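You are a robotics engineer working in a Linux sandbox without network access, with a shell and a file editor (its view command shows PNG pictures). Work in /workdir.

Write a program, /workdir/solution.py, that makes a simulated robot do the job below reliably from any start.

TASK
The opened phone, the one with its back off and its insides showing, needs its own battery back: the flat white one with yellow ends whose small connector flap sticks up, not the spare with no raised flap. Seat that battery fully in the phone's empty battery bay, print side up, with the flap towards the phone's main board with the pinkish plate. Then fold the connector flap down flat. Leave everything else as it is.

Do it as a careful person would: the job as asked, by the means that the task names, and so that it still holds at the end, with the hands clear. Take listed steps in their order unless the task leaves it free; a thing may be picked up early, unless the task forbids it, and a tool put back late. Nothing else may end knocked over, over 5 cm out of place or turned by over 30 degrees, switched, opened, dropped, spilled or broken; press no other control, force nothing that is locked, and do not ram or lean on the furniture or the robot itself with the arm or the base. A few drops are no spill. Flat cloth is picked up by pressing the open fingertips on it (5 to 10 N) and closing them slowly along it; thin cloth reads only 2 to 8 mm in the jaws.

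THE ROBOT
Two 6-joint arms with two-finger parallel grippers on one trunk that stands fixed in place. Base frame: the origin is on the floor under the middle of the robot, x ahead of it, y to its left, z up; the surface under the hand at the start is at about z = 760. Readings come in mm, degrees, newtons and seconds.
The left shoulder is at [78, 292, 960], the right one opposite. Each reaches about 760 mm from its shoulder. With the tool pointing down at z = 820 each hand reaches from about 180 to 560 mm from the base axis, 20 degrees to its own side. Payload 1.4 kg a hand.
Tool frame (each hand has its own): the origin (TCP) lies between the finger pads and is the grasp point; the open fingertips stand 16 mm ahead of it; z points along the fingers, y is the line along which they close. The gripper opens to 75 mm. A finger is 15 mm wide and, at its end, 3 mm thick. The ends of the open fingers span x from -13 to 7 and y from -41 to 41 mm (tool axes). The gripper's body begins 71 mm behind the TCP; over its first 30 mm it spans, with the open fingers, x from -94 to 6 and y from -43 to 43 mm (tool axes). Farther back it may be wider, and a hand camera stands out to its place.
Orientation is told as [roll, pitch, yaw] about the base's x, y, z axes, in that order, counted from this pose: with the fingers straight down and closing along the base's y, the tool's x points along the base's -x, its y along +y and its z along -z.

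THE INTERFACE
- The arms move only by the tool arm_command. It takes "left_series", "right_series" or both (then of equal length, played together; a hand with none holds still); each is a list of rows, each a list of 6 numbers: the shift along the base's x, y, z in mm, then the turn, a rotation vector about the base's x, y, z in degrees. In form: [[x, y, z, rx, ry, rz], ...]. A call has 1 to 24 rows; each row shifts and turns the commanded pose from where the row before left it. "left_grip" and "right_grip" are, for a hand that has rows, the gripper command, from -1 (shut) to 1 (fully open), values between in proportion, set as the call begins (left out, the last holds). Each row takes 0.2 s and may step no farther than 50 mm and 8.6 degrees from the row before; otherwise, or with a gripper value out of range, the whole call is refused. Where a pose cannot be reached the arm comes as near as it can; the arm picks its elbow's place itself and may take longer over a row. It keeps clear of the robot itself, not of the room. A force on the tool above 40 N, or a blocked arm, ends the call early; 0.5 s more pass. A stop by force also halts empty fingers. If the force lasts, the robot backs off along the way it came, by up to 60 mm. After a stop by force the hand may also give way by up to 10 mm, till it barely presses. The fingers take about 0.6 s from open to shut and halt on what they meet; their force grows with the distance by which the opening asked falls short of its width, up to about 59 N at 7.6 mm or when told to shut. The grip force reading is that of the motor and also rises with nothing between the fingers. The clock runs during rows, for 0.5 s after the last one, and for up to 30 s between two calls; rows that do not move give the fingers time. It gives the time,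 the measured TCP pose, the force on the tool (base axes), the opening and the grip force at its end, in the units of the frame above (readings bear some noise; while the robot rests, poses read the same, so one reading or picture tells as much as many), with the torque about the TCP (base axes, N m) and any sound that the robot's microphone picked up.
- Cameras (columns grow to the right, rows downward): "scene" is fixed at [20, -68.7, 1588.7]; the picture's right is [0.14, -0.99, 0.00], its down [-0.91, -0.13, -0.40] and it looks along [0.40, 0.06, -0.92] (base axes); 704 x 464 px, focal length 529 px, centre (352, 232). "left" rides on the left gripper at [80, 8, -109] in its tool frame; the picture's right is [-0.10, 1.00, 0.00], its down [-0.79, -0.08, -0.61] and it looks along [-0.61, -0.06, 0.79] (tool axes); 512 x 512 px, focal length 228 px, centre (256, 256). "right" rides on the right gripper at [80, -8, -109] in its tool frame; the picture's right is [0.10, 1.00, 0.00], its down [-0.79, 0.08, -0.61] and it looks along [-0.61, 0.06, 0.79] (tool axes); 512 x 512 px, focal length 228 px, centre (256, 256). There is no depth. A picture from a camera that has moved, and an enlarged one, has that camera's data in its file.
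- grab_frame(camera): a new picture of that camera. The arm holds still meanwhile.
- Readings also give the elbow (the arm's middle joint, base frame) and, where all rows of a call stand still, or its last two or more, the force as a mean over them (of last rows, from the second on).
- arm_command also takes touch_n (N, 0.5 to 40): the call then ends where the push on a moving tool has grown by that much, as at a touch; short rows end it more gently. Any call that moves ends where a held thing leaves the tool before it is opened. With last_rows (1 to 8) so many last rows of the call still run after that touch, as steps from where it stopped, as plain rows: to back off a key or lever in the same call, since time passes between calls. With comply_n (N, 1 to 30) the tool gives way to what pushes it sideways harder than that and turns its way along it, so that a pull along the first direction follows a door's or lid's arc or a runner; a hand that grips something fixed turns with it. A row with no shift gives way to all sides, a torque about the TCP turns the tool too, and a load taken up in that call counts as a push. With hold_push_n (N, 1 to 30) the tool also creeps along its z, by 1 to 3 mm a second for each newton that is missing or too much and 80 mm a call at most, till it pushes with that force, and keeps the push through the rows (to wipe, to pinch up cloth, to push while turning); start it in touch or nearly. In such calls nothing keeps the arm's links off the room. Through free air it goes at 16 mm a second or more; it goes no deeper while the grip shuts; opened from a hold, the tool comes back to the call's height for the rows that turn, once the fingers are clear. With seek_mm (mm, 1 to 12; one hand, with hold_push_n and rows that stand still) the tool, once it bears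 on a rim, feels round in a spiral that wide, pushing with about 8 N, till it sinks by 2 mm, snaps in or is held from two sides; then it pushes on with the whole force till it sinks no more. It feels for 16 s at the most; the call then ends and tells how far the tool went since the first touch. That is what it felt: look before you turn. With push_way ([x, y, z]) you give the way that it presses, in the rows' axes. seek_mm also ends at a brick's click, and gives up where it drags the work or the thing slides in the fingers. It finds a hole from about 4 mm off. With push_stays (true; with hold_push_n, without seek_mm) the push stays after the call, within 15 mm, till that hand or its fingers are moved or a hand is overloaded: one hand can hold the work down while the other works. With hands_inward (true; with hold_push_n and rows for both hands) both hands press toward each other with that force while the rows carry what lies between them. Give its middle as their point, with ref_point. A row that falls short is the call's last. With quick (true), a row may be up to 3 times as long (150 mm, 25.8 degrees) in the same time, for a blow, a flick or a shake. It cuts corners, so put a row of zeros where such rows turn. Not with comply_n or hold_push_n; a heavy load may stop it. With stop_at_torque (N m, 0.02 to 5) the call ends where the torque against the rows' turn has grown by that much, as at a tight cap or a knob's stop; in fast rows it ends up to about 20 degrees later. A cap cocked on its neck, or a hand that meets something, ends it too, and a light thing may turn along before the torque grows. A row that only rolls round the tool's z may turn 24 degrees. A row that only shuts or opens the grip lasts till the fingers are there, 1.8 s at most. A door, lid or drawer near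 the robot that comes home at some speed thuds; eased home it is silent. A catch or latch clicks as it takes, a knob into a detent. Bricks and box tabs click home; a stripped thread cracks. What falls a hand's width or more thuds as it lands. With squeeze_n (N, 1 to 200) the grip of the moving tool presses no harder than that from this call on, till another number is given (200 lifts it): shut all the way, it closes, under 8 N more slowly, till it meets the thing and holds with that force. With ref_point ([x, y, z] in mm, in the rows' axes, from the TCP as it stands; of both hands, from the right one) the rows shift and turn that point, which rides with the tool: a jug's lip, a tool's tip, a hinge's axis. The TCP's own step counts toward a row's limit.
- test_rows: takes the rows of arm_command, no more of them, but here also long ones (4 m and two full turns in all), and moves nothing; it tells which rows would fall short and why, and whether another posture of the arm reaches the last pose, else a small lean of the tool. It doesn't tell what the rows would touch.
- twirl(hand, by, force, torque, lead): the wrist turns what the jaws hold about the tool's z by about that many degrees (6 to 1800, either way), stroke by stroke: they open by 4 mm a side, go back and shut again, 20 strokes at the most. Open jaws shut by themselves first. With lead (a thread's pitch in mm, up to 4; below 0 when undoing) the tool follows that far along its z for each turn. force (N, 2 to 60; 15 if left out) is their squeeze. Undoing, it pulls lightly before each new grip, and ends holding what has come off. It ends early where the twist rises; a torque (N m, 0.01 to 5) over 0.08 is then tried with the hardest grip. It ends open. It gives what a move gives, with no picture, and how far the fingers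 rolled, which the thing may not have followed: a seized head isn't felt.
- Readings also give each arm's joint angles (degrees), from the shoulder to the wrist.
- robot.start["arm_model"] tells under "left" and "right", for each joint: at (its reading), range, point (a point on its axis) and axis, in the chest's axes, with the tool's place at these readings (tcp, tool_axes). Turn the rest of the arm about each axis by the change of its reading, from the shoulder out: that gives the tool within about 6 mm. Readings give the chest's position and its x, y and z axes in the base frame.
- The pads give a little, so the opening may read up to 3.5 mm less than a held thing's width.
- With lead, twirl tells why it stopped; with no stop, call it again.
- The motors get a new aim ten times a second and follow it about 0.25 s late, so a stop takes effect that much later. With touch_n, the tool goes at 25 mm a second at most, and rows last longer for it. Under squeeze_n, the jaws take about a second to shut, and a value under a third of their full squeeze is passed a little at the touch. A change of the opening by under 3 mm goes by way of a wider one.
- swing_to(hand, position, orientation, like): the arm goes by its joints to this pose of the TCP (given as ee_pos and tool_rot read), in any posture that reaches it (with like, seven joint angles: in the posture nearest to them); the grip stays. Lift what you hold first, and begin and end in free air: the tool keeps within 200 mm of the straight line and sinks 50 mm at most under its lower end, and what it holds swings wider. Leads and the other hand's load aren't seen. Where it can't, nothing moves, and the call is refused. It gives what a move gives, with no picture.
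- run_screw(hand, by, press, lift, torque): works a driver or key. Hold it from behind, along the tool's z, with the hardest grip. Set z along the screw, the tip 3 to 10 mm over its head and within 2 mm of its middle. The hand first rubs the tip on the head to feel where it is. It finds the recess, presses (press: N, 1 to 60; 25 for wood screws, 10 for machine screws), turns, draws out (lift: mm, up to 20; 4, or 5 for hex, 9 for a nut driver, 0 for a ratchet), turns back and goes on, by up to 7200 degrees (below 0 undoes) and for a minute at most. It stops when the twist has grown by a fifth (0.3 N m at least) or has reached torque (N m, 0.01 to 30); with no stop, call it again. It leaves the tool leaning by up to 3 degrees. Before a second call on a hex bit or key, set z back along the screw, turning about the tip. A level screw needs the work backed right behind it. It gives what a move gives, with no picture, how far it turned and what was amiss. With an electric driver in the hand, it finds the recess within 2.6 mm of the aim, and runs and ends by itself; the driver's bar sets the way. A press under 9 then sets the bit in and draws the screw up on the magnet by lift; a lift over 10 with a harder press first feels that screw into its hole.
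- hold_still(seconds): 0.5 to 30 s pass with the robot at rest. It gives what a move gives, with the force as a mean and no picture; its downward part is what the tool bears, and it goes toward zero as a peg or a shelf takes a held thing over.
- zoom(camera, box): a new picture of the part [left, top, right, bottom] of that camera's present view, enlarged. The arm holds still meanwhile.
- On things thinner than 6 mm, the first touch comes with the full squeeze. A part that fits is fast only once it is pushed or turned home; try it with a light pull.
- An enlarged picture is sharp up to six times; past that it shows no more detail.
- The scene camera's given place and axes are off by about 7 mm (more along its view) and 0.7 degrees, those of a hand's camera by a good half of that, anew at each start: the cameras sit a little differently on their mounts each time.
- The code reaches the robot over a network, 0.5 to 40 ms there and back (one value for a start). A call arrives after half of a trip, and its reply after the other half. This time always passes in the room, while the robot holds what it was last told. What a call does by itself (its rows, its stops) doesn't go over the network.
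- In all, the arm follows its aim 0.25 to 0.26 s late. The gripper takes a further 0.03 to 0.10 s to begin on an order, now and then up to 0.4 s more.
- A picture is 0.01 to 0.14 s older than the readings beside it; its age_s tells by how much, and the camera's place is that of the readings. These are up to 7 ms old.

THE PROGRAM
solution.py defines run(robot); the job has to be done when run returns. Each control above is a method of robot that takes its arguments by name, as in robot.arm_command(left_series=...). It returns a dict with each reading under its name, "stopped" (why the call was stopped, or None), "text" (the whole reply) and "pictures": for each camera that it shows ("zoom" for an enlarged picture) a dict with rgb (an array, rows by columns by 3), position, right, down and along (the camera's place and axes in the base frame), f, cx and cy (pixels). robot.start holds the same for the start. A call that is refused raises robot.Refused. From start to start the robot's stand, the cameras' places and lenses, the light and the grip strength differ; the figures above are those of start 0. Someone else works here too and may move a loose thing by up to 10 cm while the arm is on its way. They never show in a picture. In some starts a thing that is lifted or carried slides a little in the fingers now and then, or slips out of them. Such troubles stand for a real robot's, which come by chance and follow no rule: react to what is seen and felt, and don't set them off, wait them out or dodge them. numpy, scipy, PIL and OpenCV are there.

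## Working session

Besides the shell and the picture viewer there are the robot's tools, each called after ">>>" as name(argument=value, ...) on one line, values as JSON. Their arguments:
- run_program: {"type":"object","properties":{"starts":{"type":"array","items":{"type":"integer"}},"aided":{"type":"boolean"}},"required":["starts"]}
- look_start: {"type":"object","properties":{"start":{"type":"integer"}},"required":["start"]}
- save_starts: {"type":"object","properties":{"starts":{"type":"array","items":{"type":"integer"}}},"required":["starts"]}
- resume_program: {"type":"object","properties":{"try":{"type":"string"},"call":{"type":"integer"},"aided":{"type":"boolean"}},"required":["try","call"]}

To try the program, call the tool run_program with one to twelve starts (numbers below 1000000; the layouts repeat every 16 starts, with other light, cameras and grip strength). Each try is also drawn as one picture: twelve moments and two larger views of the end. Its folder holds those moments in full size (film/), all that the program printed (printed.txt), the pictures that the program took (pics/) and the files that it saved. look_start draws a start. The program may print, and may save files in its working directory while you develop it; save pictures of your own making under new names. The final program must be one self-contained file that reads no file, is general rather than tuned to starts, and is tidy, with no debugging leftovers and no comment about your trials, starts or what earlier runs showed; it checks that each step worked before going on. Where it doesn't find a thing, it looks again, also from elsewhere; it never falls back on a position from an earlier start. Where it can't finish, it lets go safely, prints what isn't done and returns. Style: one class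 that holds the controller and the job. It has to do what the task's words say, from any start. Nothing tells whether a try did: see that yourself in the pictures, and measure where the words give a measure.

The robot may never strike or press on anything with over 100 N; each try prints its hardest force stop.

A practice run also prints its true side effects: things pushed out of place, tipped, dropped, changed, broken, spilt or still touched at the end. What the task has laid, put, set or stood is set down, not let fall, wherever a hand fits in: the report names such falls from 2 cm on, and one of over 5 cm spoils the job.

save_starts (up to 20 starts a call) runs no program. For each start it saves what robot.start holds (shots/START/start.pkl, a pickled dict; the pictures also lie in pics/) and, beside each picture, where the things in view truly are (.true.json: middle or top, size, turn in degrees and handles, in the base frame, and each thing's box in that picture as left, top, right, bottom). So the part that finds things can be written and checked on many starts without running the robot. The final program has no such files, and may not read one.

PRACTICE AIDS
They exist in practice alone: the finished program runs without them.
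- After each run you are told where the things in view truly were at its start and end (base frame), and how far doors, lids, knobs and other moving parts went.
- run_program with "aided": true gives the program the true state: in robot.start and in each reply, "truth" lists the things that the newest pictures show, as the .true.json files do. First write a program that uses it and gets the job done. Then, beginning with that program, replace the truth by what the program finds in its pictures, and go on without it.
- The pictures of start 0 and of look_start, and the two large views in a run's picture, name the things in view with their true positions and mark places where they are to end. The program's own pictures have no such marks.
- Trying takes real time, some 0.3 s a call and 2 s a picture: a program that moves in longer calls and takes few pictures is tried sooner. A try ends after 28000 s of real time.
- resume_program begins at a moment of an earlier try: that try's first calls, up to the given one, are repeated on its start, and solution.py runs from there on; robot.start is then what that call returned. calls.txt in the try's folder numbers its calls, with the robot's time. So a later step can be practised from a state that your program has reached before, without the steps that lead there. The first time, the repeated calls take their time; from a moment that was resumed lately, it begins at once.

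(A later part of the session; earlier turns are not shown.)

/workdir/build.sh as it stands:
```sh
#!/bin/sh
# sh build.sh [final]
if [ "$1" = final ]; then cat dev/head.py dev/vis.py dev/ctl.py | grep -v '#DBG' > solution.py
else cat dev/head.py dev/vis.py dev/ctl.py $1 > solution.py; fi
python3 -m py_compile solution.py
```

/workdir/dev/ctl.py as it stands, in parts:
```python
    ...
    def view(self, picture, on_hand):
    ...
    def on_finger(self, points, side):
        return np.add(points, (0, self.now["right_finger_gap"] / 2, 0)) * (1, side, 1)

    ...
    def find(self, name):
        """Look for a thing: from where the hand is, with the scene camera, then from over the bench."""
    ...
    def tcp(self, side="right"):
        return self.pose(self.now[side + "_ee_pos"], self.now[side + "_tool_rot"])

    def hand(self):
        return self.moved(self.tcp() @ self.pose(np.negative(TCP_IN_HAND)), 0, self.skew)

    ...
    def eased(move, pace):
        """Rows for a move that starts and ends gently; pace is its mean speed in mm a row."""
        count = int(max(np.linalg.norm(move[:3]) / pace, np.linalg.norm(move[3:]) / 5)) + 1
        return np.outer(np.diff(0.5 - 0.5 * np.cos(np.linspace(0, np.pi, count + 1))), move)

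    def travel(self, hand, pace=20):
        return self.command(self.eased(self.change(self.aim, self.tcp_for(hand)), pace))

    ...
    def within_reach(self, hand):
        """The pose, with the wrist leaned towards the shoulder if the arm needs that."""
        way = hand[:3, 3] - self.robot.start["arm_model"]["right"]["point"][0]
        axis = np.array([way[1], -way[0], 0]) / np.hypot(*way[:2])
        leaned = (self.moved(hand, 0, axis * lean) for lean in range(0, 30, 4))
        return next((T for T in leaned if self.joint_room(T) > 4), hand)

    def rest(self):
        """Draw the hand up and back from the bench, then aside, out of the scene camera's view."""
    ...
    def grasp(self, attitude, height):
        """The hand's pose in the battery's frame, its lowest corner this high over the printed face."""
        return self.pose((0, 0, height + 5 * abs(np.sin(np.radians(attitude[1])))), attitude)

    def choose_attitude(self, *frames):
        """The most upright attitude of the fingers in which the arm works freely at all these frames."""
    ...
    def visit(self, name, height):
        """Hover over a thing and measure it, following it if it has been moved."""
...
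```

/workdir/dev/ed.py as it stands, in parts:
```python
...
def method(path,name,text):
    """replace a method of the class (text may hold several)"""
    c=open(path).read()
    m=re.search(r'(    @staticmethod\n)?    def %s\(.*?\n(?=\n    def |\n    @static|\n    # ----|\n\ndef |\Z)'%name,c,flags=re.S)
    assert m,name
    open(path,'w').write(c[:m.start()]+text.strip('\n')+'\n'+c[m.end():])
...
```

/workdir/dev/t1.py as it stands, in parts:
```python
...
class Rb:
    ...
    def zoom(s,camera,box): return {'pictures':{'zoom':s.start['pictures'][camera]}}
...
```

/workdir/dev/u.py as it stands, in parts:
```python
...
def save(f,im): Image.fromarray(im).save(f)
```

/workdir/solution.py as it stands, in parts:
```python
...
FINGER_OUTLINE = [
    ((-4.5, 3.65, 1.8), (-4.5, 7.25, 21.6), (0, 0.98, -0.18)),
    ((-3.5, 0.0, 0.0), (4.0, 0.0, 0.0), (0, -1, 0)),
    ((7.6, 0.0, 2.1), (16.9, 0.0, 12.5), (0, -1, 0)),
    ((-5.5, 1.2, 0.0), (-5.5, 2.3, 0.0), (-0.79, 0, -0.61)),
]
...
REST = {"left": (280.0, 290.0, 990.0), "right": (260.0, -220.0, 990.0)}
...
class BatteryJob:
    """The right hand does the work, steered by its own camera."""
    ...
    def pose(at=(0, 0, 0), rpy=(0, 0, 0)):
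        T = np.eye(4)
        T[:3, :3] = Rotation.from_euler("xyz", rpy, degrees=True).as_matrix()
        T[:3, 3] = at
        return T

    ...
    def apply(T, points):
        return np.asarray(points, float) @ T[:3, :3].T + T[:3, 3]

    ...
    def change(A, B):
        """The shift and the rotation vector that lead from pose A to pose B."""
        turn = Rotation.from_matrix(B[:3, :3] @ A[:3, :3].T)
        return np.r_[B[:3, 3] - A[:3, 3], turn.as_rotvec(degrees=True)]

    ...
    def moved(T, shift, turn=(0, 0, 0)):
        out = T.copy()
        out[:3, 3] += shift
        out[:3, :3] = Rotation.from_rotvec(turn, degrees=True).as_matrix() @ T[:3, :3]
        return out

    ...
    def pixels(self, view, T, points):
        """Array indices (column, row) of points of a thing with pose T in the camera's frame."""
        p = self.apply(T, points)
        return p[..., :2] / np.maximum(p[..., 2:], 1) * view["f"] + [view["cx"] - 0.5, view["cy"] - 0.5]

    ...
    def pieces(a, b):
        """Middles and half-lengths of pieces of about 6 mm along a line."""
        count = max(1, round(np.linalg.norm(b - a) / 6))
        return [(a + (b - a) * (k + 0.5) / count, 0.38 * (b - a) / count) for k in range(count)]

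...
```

```bash
cd /workdir; for d in runs/01[0-8]_start*; do if grep -q "^mount" $d/printed.txt; then echo "$d $(grep '^mount' $d/printed.txt | sed -E 's/ +/ /g' | cut -d']' -f1,2 | tr '\n' ' ') | $(grep '^held' $d/printed.txt | head -1 | sed -E 's/ +/ /g' | cut -c1-40)"; fi; done; ls runs/018_start433/pics | head -20; ls runs/017_start433/pics | head -20
```

```text
runs/010_start17 mount [1 1 1 1 1 1 1 1 1 1 1 0 0 1] [-6.7 1.87 1.15  | held [ 0.72 0.04 -2.37 0.18 -9.95 -0.46]
runs/010_start18 mount [1 1 1 1 1 1 1 1 1 0 1 1 1 1] [ 1.59 4.14 -1.28  | held [ 2.43 0.04 -2.07 -0.06 -14.76 -0.2
runs/010_start19 mount [1 1 1 1 1 1 1 1 1 0 1 1 1 1] [-1.25 1.52 0.19  | held [-0.89 -0. -3.45 0.14 -4.11 0.16]
runs/011_start17 mount [1 1 1 1 1 1 1 1 1 1 1 0 1 1] [-6.7 1.88 1.14  | held [ 0.1 0.04 -2.61 0.27 -8.88 -0.11]
runs/011_start20 mount [1 1 1 1 1 1 1 1 1 1 1 1 1 1] [-1.88 -2.78 -1.6   | held [-0.41 0.12 -2.79 0.2 -9.93 -0.22]
runs/011_start21 mount [1 1 1 1 1 1 1 1 1 1 1 1 1 1] [-1.98 2.36 4.98  | 
runs/011_start22 mount [1 1 1 1 1 1 1 1 1 0 1 1 1 1] [ 1.64 -2.25 -5.43  | held [-1.06 0.01 -3.74 0.08 0.84 -0.52]
runs/011_start23 mount [1 1 1 1 1 1 1 1 1 0 1 1 1 1] [-0.61 -0.96 0.27  | held [ 0.55 0.08 -3.03 -0.08 -8.87 -0.14
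runs/011_start24 mount [1 1 1 1 1 1 1 1 1 1 1 1 1 1] [ 2.2 4.66 -8.32  | held [ 0.4 -0.05 -1.95 0.39 -19.81 -0.18
runs/012_start21 mount [1 1 1 1 1 1 1 1 1 1 1 1 1 1] [-1.96 2.37 5.09  | held [ 2.91 -0.02 -2.22 0. -14.69 -0.14]
runs/012_start25 mount [1 1 1 1 1 1 1 1 0 0 1 0 1 1] [ 1.82 -0.49 -9.91  | held [-0.66 -0.06 -3.75 0.19 0.79 -0.24]
runs/012_start26 mount [1 1 1 1 1 1 1 1 1 1 1 1 1 1] [ 0.19 0.32 -0.22  | held [ 1.2 -0.08 -3.58 0.15 -4.34 -0.1 ]
runs/012_start27 mount [1 1 1 1 1 1 1 1 0 0 1 1 1 1] [ 1.45 -0.76 -0.94  | held [ -0.69 -0.04 -1.97 0.37 -19.99 0.0
runs/013_start28 mount [1 1 1 1 1 1 1 1 0 0 1 0 1 1] [-1.2 0.15 1.68  | held [ 0.3 -0.02 -2.88 0.26 -8.97 0.24]
runs/013_start29 mount [1 1 1 1 1 1 1 1 1 1 1 1 1 1] [ 0.71 -0.32 -3.02  | held [ -0.46 0.01 -2.01 0.29 -19.76 -0.0
runs/013_start30 mount [1 1 1 1 1 1 1 1 1 1 1 1 1 1] [ 7.96 -0.38 -4.11  | held [ -0.69 -0.02 -2.11 0.39 -20.16 -0.
runs/013_start31 mount [1 1 1 1 1 1 1 1 1 1 1 1 1 1] [-1.77 5.82 1.28  | held [ -0.02 0.07 -2.03 0.22 -15.08 -0.4
runs/013_start32 mount [1 1 1 1 1 1 1 1 1 0 1 1 1 1] [1.01 0.85 6.14  | held [-0.1 -0. -3.84 0.07 0.51 0.01]
runs/013_start33 mount [1 1 1 1 1 1 1 1 1 0 1 1 1 1] [-8.05 -0.13 5.76  | held [-0.28 -0.02 -3.04 0.24 -9.83 -0.24
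runs/013_start34 mount [1 1 1 1 1 1 1 1 1 1 1 1 1 1] [ 4.79 2.06 -5.   | held [ 0.9 0.1 -2.37 -0.26 -14.1 -0.35]
runs/013_start35 mount [1 1 1 1 1 1 1 0 0 0 1 1 1 1] [-6.69 -1.38 3.56  | held [ 1.14 0.03 -3.3 -0.13 -4.67 -0.41]
runs/014_start26 mount [1 1 1 1 1 1 1 1 1 1 1 1 1 1] [ 0.18 0.3 -0.22  | held [ 0.95 -0.06 -3.57 0.22 -5.11 -0.51
runs/014_start27 mount [1 1 1 1 1 1 1 1 0 0 1 1 1 1] [ 1.45 -0.76 -0.93  | held [ -0.37 -0.01 -2.17 0.56 -19.7 0.13
runs/014_start28 mount [1 1 1 1 1 1 1 1 1 0 1 0 1 1] [-1.21 0.15 1.7   | held [ 0.22 -0.03 -2.8 0.22 -9.72 -0.13]
runs/014_start29 mount [1 1 1 1 1 1 1 1 1 1 1 1 1 1] [ 0.71 -0.33 -3.03  | held [ -0.34 -0.02 -2.09 0.45 -19.84 -0.
runs/014_start32 mount [1 1 1 1 1 1 1 1 1 0 1 1 1 1] [1.04 0.87 6.12  | held [-0.19 0.02 -3.83 0.11 0.21 -0.22]
runs/014_start35 mount [1 1 1 1 1 1 1 0 0 0 0 1 1 1] [-8.4 -0.75 6.23  | held [ 0.86 -0.55 -4.42 0.03 -4.78 -0.2 
runs/015_start26 mount [1 1 1 1 1 1 1 1 1 1 1 1 1 1] [ 0.19 0.3 -0.23  | held [-0.95 -0.07 -3.74 0.23 -3.9 -0.14]
runs/015_start27 mount [1 1 1 1 1 1 1 1 0 0 1 1 1 1] [ 1.45 -0.76 -0.94  | held [ 0.28 -0.05 -1.91 0.26 -20.09 -0.1
runs/015_start28 mount [1 1 1 1 1 1 1 1 1 0 1 0 1 1] [-1.17 0.13 1.69  | held [-0.81 -0.02 -2.93 0.36 -9.39 0.06]
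runs/015_start29 mount [1 1 1 1 1 1 1 1 1 1 1 1 1 1] [ 0.71 -0.32 -3.03  | held [ -0.74 -0.05 -3.71 -1.43 -18.09 0.
runs/015_start32 mount [1 1 1 1 1 1 1 1 1 0 1 1 1 1] [1.03 0.86 6.12  | held [ 0.52 -0.01 -3.86 0.07 0.29 0.08]
runs/015_start35 mount [1 1 1 1 1 1 1 0 0 0 1 1 1 1] [-6.68 -1.39 3.56  | held [-0.65 0.03 -3.39 -0.07 -4.07 -0.1 
runs/016_start26 mount [1 1 1 1 1 1 1 1 1 1 1 1 1 1] [ 0.18 0.31 -0.22  | held [-0.48 -0.08 -3.72 0.2 -3.9 -0.31]
runs/016_start27 mount [1 1 1 1 1 1 1 1 0 0 1 1 1 1] [ 1.45 -0.76 -0.93  | held [ 0.85 -0.02 -1.84 0.17 -19.99 -0.0
runs/016_start28 mount [1 1 1 1 1 1 1 1 1 0 1 1 1 1] [-1.19 0.14 1.73  | held [-0.12 -0.03 -2.9 0.27 -9.36 0.12]
runs/016_start29 mount [1 1 1 1 1 1 1 1 1 1 1 1 1 1] [ 0.71 -0.32 -3.01  | held [ 1.01 -0. -1.84 0.04 -19.84 -0.14]
runs/016_start30 mount [1 1 1 1 1 1 1 1 1 1 1 1 1 1] [ 7.94 -0.37 -4.12  | held [ 1.06 0. -1.93 -0.03 -19.65 0.01]
runs/016_start32 mount [1 1 1 1 1 1 1 1 1 0 1 1 1 1] [1.04 0.87 6.13  | held [ 0.7 0.01 -3.84 0.08 0.18 -0.25]
runs/016_start33 mount [1 1 1 1 1 1 1 1 1 0 1 1 1 1] [-8.03 -0.14 5.73  | held [ 1.53 -0.01 -2.93 0.08 -9.94 -0.23
runs/016_start35 mount [1 1 1 1 1 1 1 0 0 0 1 1 1 1] [-6.69 -1.39 3.55  | held [-0.34 0.03 -3.23 -0.11 -4.08 0.03]
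runs/018_start100 mount [1 1 1 1 1 1 1 1 1 1 1 1 1 1] [-4.94 -0.55 -5.51  | held [ 0.09 0.1 -3.05 -0.12 -9.37 -0. ]
runs/018_start433 mount [1 1 1 1 1 1 1 0 0 0 1 1 1 0] [-0.79 2.9 6.88  | held [-0.19 -1.45 -9.29 0.1 -4.14 0.07]
runs/018_start766 mount [1 1 1 0 1 1 1 1 1 1 1 1 1 1] [ 0.48 -0.94 0.78  | held [ 0.51 -0.06 -1.69 -0.14 -19.23 -0.
000_left.json
000_left.png
000_right.json
000_right.png
000_scene.json
000_scene.png
003_scene.json
003_scene.png
004_zoom.json
004_zoom.png
005_scene.json
005_scene.png
006_zoom.json
006_zoom.png
010_zoom.json
010_zoom.png
011_zoom.json
011_zoom.png
012_zoom.json
012_zoom.png
000_left.json
000_left.png
000_right.json
000_right.png
000_scene.json
000_scene.png
003_scene.json
003_scene.png
004_zoom.json
004_zoom.png
005_scene.json
005_scene.png
006_zoom.json
006_zoom.png
010_zoom.json
010_zoom.png
011_zoom.json
011_zoom.png
012_zoom.json
012_zoom.png
```

```bash
cd /workdir; cat dev/vis.py
```

```text
class BatteryJob:
    """The right hand does the work, steered by its own camera."""

    def __init__(self, robot):
        self.robot = robot
        self.now = robot.start
        self.models = {"phone": self.build_model(PHONE_PARTS, -3.0),
                       "battery": self.build_model(BATTERY_PARTS, 0.0)}
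        self.add_details(self.models["battery"])
        self.mount = self.pose(CAMERA_AT)
        self.mount[:3, :3] = Rotation.from_matrix(np.transpose(CAMERA_AXES)).as_matrix()
        self.skew = np.zeros(3)  # turns the hand's orientation as read into the true one
        self.aim = self.tcp()
        self.places = {}
        self.seen = None  # the picture in which they were last measured
        self.spares = []  # where batteries with no raised flap lie
        self.identified = False
        self.held = None  # the battery's pose in the hand
        self.source = None  # the hand's pose as it took the battery
        self.snapped = False

    # ---- geometry ----

    @staticmethod
    def pose(at=(0, 0, 0), rpy=(0, 0, 0)):
        T = np.eye(4)
        T[:3, :3] = Rotation.from_euler("xyz", rpy, degrees=True).as_matrix()
        T[:3, 3] = at
        return T

    @staticmethod
    def apply(T, points):
        return np.asarray(points, float) @ T[:3, :3].T + T[:3, 3]

    @staticmethod
    def angles(T):
        return Rotation.from_matrix(T[:3, :3]).as_euler("xyz", degrees=True)

    @staticmethod
    def change(A, B):
        """The shift and the rotation vector that lead from pose A to pose B."""
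        turn = Rotation.from_matrix(B[:3, :3] @ A[:3, :3].T)
        return np.r_[B[:3, 3] - A[:3, 3], turn.as_rotvec(degrees=True)]

    @staticmethod
    def moved(T, shift, turn=(0, 0, 0)):
        out = T.copy()
        out[:3, 3] += shift
        out[:3, :3] = Rotation.from_rotvec(turn, degrees=True).as_matrix() @ T[:3, :3]
        return out

    # ---- pictures and models ----

    @staticmethod
    def tones(rgb):
        """Brightness and two colour differences, on a scale where light and cast are offsets."""
        return np.log(np.float32(rgb) + BLACK_LEVEL) @ TONE_MIX.T

    def pixels(self, view, T, points):
        """Array indices (column, row) of points of a thing with pose T in the camera's frame."""
        p = self.apply(T, points)
        return p[..., :2] / np.maximum(p[..., 2:], 1) * view["f"] + [view["cx"] - 0.5, view["cy"] - 0.5]

    def sample(self, view, T, points, step, layer="tones"):
        """The picture's values at a grid of points that lie step apart, and which of them are in view."""
        grid = np.float32(self.pixels(view, T, points))
        image, blur = np.float32(view[layer]), 0.4 * step * view["f"] / max(T[2, 3], 50)
        if blur > 0.5:
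            image = cv2.GaussianBlur(image, (0, 0), blur)
        return (cv2.remap(image, grid, None, cv2.INTER_LINEAR, borderMode=cv2.BORDER_REPLICATE),
                cv2.remap(view["free"], grid, None, cv2.INTER_NEAREST) > 0)

    @staticmethod
    def grid(corner, shape, step, z=0.0):
        rows, cols = np.indices(shape[:2])
        return np.dstack([corner[0] + (cols + 0.5) * step, corner[1] + (rows + 0.5) * step,
                          np.full(rows.shape, z)])

    def build_model(self, parts, z):
        """A painted top view of a thing, and short pieces of its edges with their contrast."""
        box = np.array([p[:4] for p in parts])
        corner = np.array([box[:, 0].min(), box[:, 2].min()])
        size = np.array([box[:, 1].max(), box[:, 3].max()]) - corner
        colours = self.tones([p[5] for p in parts])

        def top_part(points):
            x, y = points[..., 0, None], points[..., 1, None]
            inside = (box[:, 0] < x) & (x < box[:, 1]) & (box[:, 2] < y) & (y < box[:, 3])
            return (inside * np.arange(len(parts))).max(-1)

        edges = []
        for i, (x0, x1, y0, y1, height, _, sides) in enumerate(parts):
            lines = {"w": (x0, y1, x0, y0), "e": (x1, y0, x1, y1),
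                     "s": (x0, y0, x1, y0), "n": (x1, y1, x0, y1)}
            for side in sides:
                a, b = np.c_[np.reshape(lines[side], (2, 2)), [height] * 2]
                for middle, half in self.pieces(a, b):
                    out = np.cross(half, [0, 0, 1]) / np.linalg.norm(half)
                    if top_part(middle - 0.7 * out) == i:
                        edges.append((middle, half, out, colours[top_part(middle + 0.5 * out)] - colours[i]))
        paint = colours[top_part(self.grid(corner, np.int32(size[::-1] / 0.25), 0.25))]
        outline = np.c_[corner + size * [(0, 0), (0, 1), (1, 1), (1, 0)], np.zeros(4)]
        return {"edges": np.array(edges), "paint": paint, "corner": corner, "z": z, "outline": outline}

    @staticmethod
    def add_details(model):
        """Give the battery's model its lettering, and room for the flap in its outline."""
        png = np.frombuffer(base64.b64decode(PRINT_PNG), np.uint8)
        ink = (cv2.imdecode(png, cv2.IMREAD_GRAYSCALE) > 0)[..., None] * np.float32([-0.35, 0, 0])
        col, row = np.int32(np.round((PRINT_CORNER - model["corner"]) / 0.25))
        model["paint"][row:row + ink.shape[0], col:col + ink.shape[1]] += ink
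        model["print"] = {"paint": ink, "corner": np.array(PRINT_CORNER), "z": 0.0, "fine": True}
        model["outline"] = np.vstack([model["outline"], np.add(HINGE, (9, 0, 6))])

    @staticmethod
    def pieces(a, b):
        """Middles and half-lengths of pieces of about 6 mm along a line."""
        count = max(1, round(np.linalg.norm(b - a) / 6))
        return [(a + (b - a) * (k + 0.5) / count, 0.38 * (b - a) / count) for k in range(count)]

    @staticmethod
    def coarse(paint, step):
        """A top view, given in steps of 0.25 mm, in larger steps."""
        k = round(step / 0.25)
        rows, cols = paint.shape[0] // k, paint.shape[1] // k
        soft = cv2.GaussianBlur(paint, (0, 0), 0.35 * k)[:rows * k, :cols * k]
        return cv2.resize(soft, (cols, rows), interpolation=cv2.INTER_AREA)

    # ---- fitting a model to a picture ----

    @staticmethod
    def peak_offset(before, at, after):
        return np.clip(0.5 * (after - before) / np.maximum(2 * at - before - after, 1e-9), -0.5, 0.5)

    def cues(self, T, points, found, along, weights):
        """Rows of: a model point, the plane of sight in which it was found, and a weight."""
        planes = np.cross(self.apply(T, found), along @ T[:3, :3].T)
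        return np.c_[points, planes / np.linalg.norm(planes, axis=1, keepdims=True), weights]

    def edge_cues(self, view, T, edges, reach):
        """Look for each edge piece within reach of where pose T puts it."""
        middle, half, out, contrast = np.moveaxis(edges, 1, 0)
        step = max(0.1, reach / 12)
        offsets = np.arange(-17, 18) * step
        points = (middle[:, None, None] + half[:, None, None] * np.linspace(-1, 1, 9)[:, None, None]
                  + out[:, None, None] * offsets[:, None])
        rgb, free = self.sample(view, T, points.reshape(-1, len(offsets), 3), step, "rgb")
        profile = rgb.reshape(points.shape).mean(1) + BLACK_LEVEL
        profile = profile / profile.mean(1, keepdims=True) @ TONE_MIX.T  # linear, so blur shifts no edge
        near = np.abs(offsets) <= reach + 1e-6
        shown = free.reshape(points.shape[:3])[:, :, near].all((1, 2))
        slope = (np.roll(profile, -1, 1) - np.roll(profile, 1, 1)
                 + np.roll(profile, -2, 1) - np.roll(profile, 2, 1))
        size = np.linalg.norm(contrast, axis=1, keepdims=True)
        strength = np.where(size > 0.01, np.einsum("ijk,ik->ij", slope, contrast / (size + 1e-9)),
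                            np.abs(slope[..., 0]))
        before, after = np.roll(strength, 1, 1), np.roll(strength, -1, 1)
        peaks = np.maximum(strength, 0) * (near & (strength >= before) & (strength >= after))
        best = (np.arange(len(edges)), (peaks * np.exp(-0.7 * (offsets / reach) ** 2)).argmax(1))
        shift = offsets[best[1]] + step * self.peak_offset(before[best], strength[best], after[best])
        weights = np.clip(peaks[best] / 0.08 - 0.25, 0, 1)
        return self.cues(T, middle, middle + out * shift[:, None], half, weights)[shown]

    def patch_cues(self, view, T, model, step, side, reach):
        """Look for square patches of a top view within reach of where pose T puts them."""
        paint = self.coarse(model["paint"], step)
        n, r = round(side / step), round(reach / step) + 1
        points = self.grid(model["corner"] - r * step, np.add(paint.shape[:2], 2 * r), step, model["z"])
        tones, free = self.sample(view, T, points, step)
        if model.get("fine"):
            paint, tones = (a[..., 0] - cv2.GaussianBlur(a[..., 0], (0, 0), 5) for a in (paint, tones))
        rows = [np.zeros((0, 7))]
        starts = [np.linspace(0, m - n, int(np.ceil(2 * m / n)) - 1).astype(int) for m in paint.shape[:2]]
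        for i in starts[0]:
            for j in starts[1]:
                patch = paint[i:i + n, j:j + n]
                if patch.std((0, 1)).max() < 0.03 or free[i + r:i + r + n, j + r:j + r + n].mean() < 0.9:
                    continue
                window = tones[i:i + n + 2 * r, j:j + n + 2 * r]
                match = cv2.matchTemplate(window, patch, cv2.TM_CCOEFF_NORMED)
                v, u = np.add(np.unravel_index(match[1:-1, 1:-1].argmax(), (2 * r - 1,) * 2), 1)
                shift = step * np.array([u - r + self.peak_offset(*match[v, u - 1:u + 2]),
                                         v - r + self.peak_offset(*match[v - 1:v + 2, u]), 0])
                middle = np.tile(points[i + r:i + r + n, j + r:j + r + n].mean((0, 1)), (2, 1))
                detail = np.array([np.square(np.diff(patch, axis=a)).sum() for a in (0, 1)])
                weights = np.clip(4 * detail / detail.sum(), 0, 1) * np.clip(4 * match[v, u] - 1.6, 0, 1)
                rows.append(self.cues(T, middle, middle + shift, np.eye(3)[:2], weights))
        return np.vstack(rows)

    def solve(self, T, cues, tolerance, prior, spread):
        """The pose that suits most cues, and which of them it suits.

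        spread tells how far the pose is expected to lie from prior: (mm, degrees).
        """
        points, planes, weights = cues[:, :3], cues[:, 3:6], cues[:, 6]
        pull = np.repeat(np.square(tolerance / np.array(spread, float)), 3)
        for slack in (4, 3, 2, 1.5, 1, 1, 1):
            seen = self.apply(T, points)
            miss = (seen * planes).sum(1)
            w = weights / (1 + (miss / (slack * tolerance)) ** 2) ** 2
            J = np.c_[planes, np.radians(np.cross(seen - T[:3, 3], planes))]
            d = np.linalg.solve(J.T * w @ J + np.diag(pull), pull * self.change(T, prior) - J.T @ (w * miss))
            T = self.moved(T, d[:3], d[3:])
        return T, (weights > 0.2) & (np.abs(miss) < 2 * tolerance)

    def fit(self, view, model, guess, reach):
        """A thing's pose in the camera's frame, from a guess up to reach off, and its quality."""
        def refined(cues, tolerance):
            return self.solve(T, cues, tolerance, guess, (3 * reach, 12))

        T = guess
        for r in (24, 24, 12, 12, 6, 6):
            if r <= reach:
                T, _ = refined(self.patch_cues(view, T, model, 1.0, 28 + r // 2, r), 1.5)
        fine = max(0.12, 0.4 * T[2, 3] / view["f"])
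        if "print" in model:
            for step, r in ((0.5, 5), (0.5, 2), (0.25, 1)):
                cues = self.patch_cues(view, T, model["print"], step, 32 * step, r)
                T, suited = refined(cues, max(fine, step / 2))
            for r in (1.0, 0.5):
                T, _ = refined(np.vstack([cues, self.edge_cues(view, T, model["edges"], r)]), fine)
        else:
            for r in (3, 2, 1.2, 0.7):
                cues = self.edge_cues(view, T, model["edges"], r)
                T, suited = refined(cues, max(fine, r / 6))
        way = np.abs(cues[:, 3:6] @ T[:3, :2]).argmax(1)
        return T, min(suited[way == k].sum() / max((way == k).sum(), 10) for k in (0, 1))

    def search(self, view, model, centre, radius, step=2.0, count=8):
        """The best matches (score, pose) of a thing lying level within radius of centre."""
        paint = self.coarse(model["paint"], step)
        r = round(radius / step)
        points = self.grid(model["corner"] - r * step, np.add(paint.shape[:2], 2 * r), step, model["z"])
        found = []
        for yaw in range(0, 360, 6):
            frame = self.pose(centre, (0, 0, yaw))
            tones, free = self.sample(view, np.linalg.inv(view["camera"]) @ frame, points, step)
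            match = cv2.matchTemplate(tones, paint, cv2.TM_CCOEFF_NORMED)
            shown = cv2.boxFilter(np.float32(free), -1, paint.shape[1::-1], anchor=(0, 0))
            match[shown[:match.shape[0], :match.shape[1]] < 0.7] = 0
            for _ in range(count):
                _, score, _, (u, v) = cv2.minMaxLoc(match)
                found.append((score, frame @ self.pose(((u - r) * step, (v - r) * step, 0))))
                cv2.circle(match, (u, v), round(25 / step), 0, -1)
        best = []
        for score, T in sorted(found, key=lambda f: -f[0]):
            gaps = [self.change(T, other) for _, other in best]
            if len(best) < count and all(np.linalg.norm(g[:3]) > 20 or abs(g[5]) > 40 for g in gaps):
                best.append((score, T))
        return best

    def hide(self, view, T, corners):
        """Mark what a convex body with pose T in the camera's frame covers."""
        hull = cv2.convexHull(np.int32(self.pixels(view, T, corners)))
        cv2.fillConvexPoly(view["free"], hull, 0)
```

```bash
cd /workdir; head -20 runs/018_start433/calls.txt; ls runs/018_start433/pics | sed -n 14,30p; cat runs/018_start433/pics/011_zoom.json; ls dev; python3 - <<'E'
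from PIL import Image
a=[Image.open(f) for f in ["runs/018_start433/pics/011_zoom.png","runs/016_start35/pics/011_zoom.png"]]
print([i.size for i in a])
m=Image.new("RGB",(sum(i.width for i in a),a[0].height))
x=0
for i in a: m.paste(i,(x,0)); x+=i.width
m.save("/tmp/cal.png")
E
```

```text
1 1.9 s arm_command
2 3.7 s arm_command
3 3.7 s grab_frame
4 5.5 s zoom
5 5.9 s grab_frame
6 7.9 s zoom
7 12.1 s arm_command
8 13.9 s arm_command
9 13.9 s zoom
10 14.3 s zoom
11 14.5 s zoom
12 18.0 s arm_command
13 18.0 s zoom
14 18.3 s zoom
15 20.5 s arm_command
16 22.9 s arm_command
17 24.0 s arm_command
18 24.0 s zoom
19 25.3 s arm_command
20 26.2 s arm_command
006_zoom.png
010_zoom.json
010_zoom.png
011_zoom.json
011_zoom.png
012_zoom.json
012_zoom.png
015_zoom.json
015_zoom.png
016_zoom.json
016_zoom.png
021_zoom.json
021_zoom.png
024_zoom.json
024_zoom.png
029_zoom.json
029_zoom.png
{"position": [271.2, -38.1, 981.9], "right": [-0.995, 0.0991, -0.0008], "down": [0.0766, 0.7755, 0.6266], "along": [0.0628, 0.6235, -0.7793], "f": 590.9, "cx": 258.6, "cy": 287.0, "age_s": 0.043}ba.py
base.py
bat.pkl
bb.py
bf.py
bp.py
ctl.py
ctl_v1.py
e1.py
e2.py
e3.py
e4.py
e5.py
e6.py
ed.py
f1.py
final_017.py
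head.py
inj.py
kin.py
lib.py
phone.pkl
print.py
rescale.py
t1.py
t2.py
t3.py
t4.py
t5.py
t6.py
u.py
vis.py
[(512, 512), (512, 512)]
```

View /tmp/cal.png

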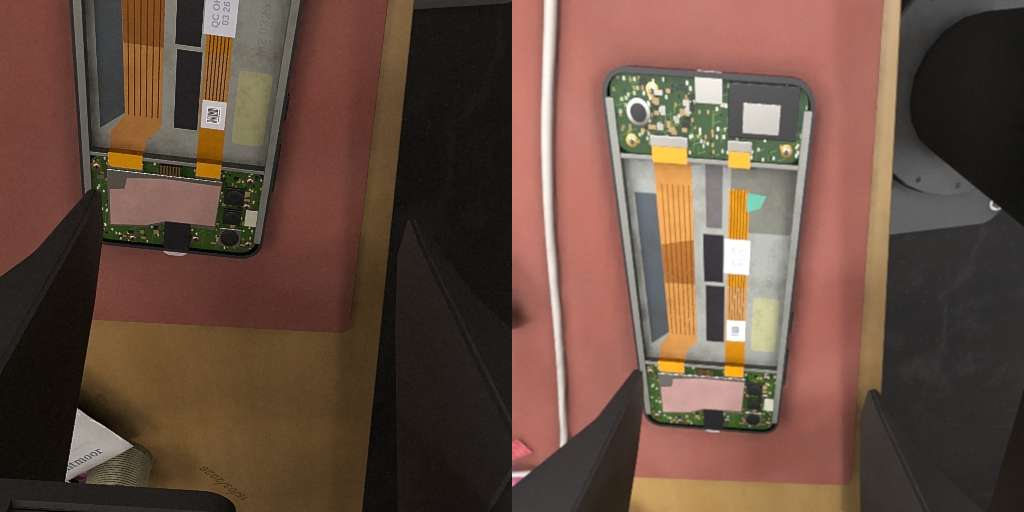

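```bash
cd /workdir; cat dev/ed.py; cp dev/ctl.py dev/ctl_v2.py; cat > dev/e7.py <<'E'
from ed import *
method(C, "close_view", '''    def box_around(self, camera, points, margin):
        """The part of a camera's picture that takes in the points, with a margin in pixels."""
        lens = self.view(self.robot.start["pictures"][camera], camera == "right")
        size = np.array(lens["rgb"].shape[1::-1])
        at = np.clip(self.pixels(lens, np.linalg.inv(lens["camera"]), points), 0, size)
        share = np.clip(((np.ptp(at, axis=0) + 2 * margin) / size).max(), 1 / 6, 1)
        low = np.clip((at.min(0) + at.max(0) - share * size) / 2, 0, size - share * size)
        return np.int32([*low, *(low + share * size)]).tolist()

    def close_view(self, camera, points, margin):
        reply = self.robot.zoom(camera=camera, box=self.box_around(camera, points, margin))
        return self.view(reply["pictures"]["zoom"], camera == "right")
''')
E
cd dev && python3 e7.py && cd .. && cat > dev/cal.py <<'E'


def run(robot):
    import pickle
    self = BatteryJob(robot)
    self.log = lambda *a: None
    move = self.change(self.tcp("left"), self.pose(REST["left"]))
    self.now = self.robot.arm_command(left_series=self.eased(move, 25).tolist())
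    self.rest()
    self.find("phone")
    over = self.places["phone"] @ self.grasp(self.choose_attitude(self.places["phone"]), 170)
    self.travel(self.within_reach(self.moved(over, (REST["right"][0] - over[0, 3], 0, 0))))
    self.visit("phone", 70)
    edges = np.array([(middle, half, np.multiply(out, (1, side, 1)), (1, 0.5, 0.1))
                      for side in (-1, 1) for a, b, out in FINGER_OUTLINE
                      for middle, half in self.pieces(*self.on_finger([a, b], side))])
    box = self.box_around("right", self.apply(self.hand(), edges[:, 0]), 22)
    start, pics = self.hand(), []
    for shift in ((0, 0, 0), (45, 15, 0), (25, 40, -10), (65, 45, 10), (75, 20, 25), (15, 20, -25)):
        if any(shift):
            self.travel(self.moved(start, shift))
        pics.append((self.now["right_finger_gap"], self.robot.zoom(camera="right", box=box)["pictures"]["zoom"]))
    pickle.dump(pics, open("cal.pkl", "wb"))
E
sh build.sh dev/cal.py; grep -n "def box_around" -A16 solution.py
```

```text
import re
def method(path,name,text):
    """replace a method of the class (text may hold several)"""
    c=open(path).read()
    m=re.search(r'(    @staticmethod\n)?    def %s\(.*?\n(?=\n    def |\n    @static|\n    # ----|\n\ndef |\Z)'%name,c,flags=re.S)
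    assert m,name
    open(path,'w').write(c[:m.start()]+text.strip('\n')+'\n'+c[m.end():])
def sub(path,a,b):
    c=open(path).read(); assert c.count(a)==1,(a,c.count(a)); open(path,'w').write(c.replace(a,b))
C,V,H='dev/ctl.py','dev/vis.py','dev/head.py'Traceback (most recent call last):
  File "/workdir/dev/e7.py", line 2, in <module>
    method(C, "close_view", '''    def box_around(self, camera, points, margin):
    ~~~~~~^^^^^^^^^^^^^^^^^^^^^^^^^^^^^^^^^^^^^^^^^^^^^^^^^^^^^^^^^^^^^^^^^^^^^^
            """The part of a camera's picture that takes in the points, with a margin in pixels."""
            ^^^^^^^^^^^^^^^^^^^^^^^^^^^^^^^^^^^^^^^^^^^^^^^^^^^^^^^^^^^^^^^^^^^^^^^^^^^^^^^^^^^^^^^
    ...<9 lines>...
            return self.view(reply["pictures"]["zoom"], camera == "right")
            ^^^^^^^^^^^^^^^^^^^^^^^^^^^^^^^^^^^^^^^^^^^^^^^^^^^^^^^^^^^^^^
    ''')
    ^^^^
  File "/workdir/dev/ed.py", line 4, in method
    c=open(path).read()
      ~~~~^^^^^^
FileNotFoundError: [Errno 2] No such file or directory: 'dev/ctl.py'
sh: build.sh: No such file or directory
grep: solution.py: No such file or directory
```

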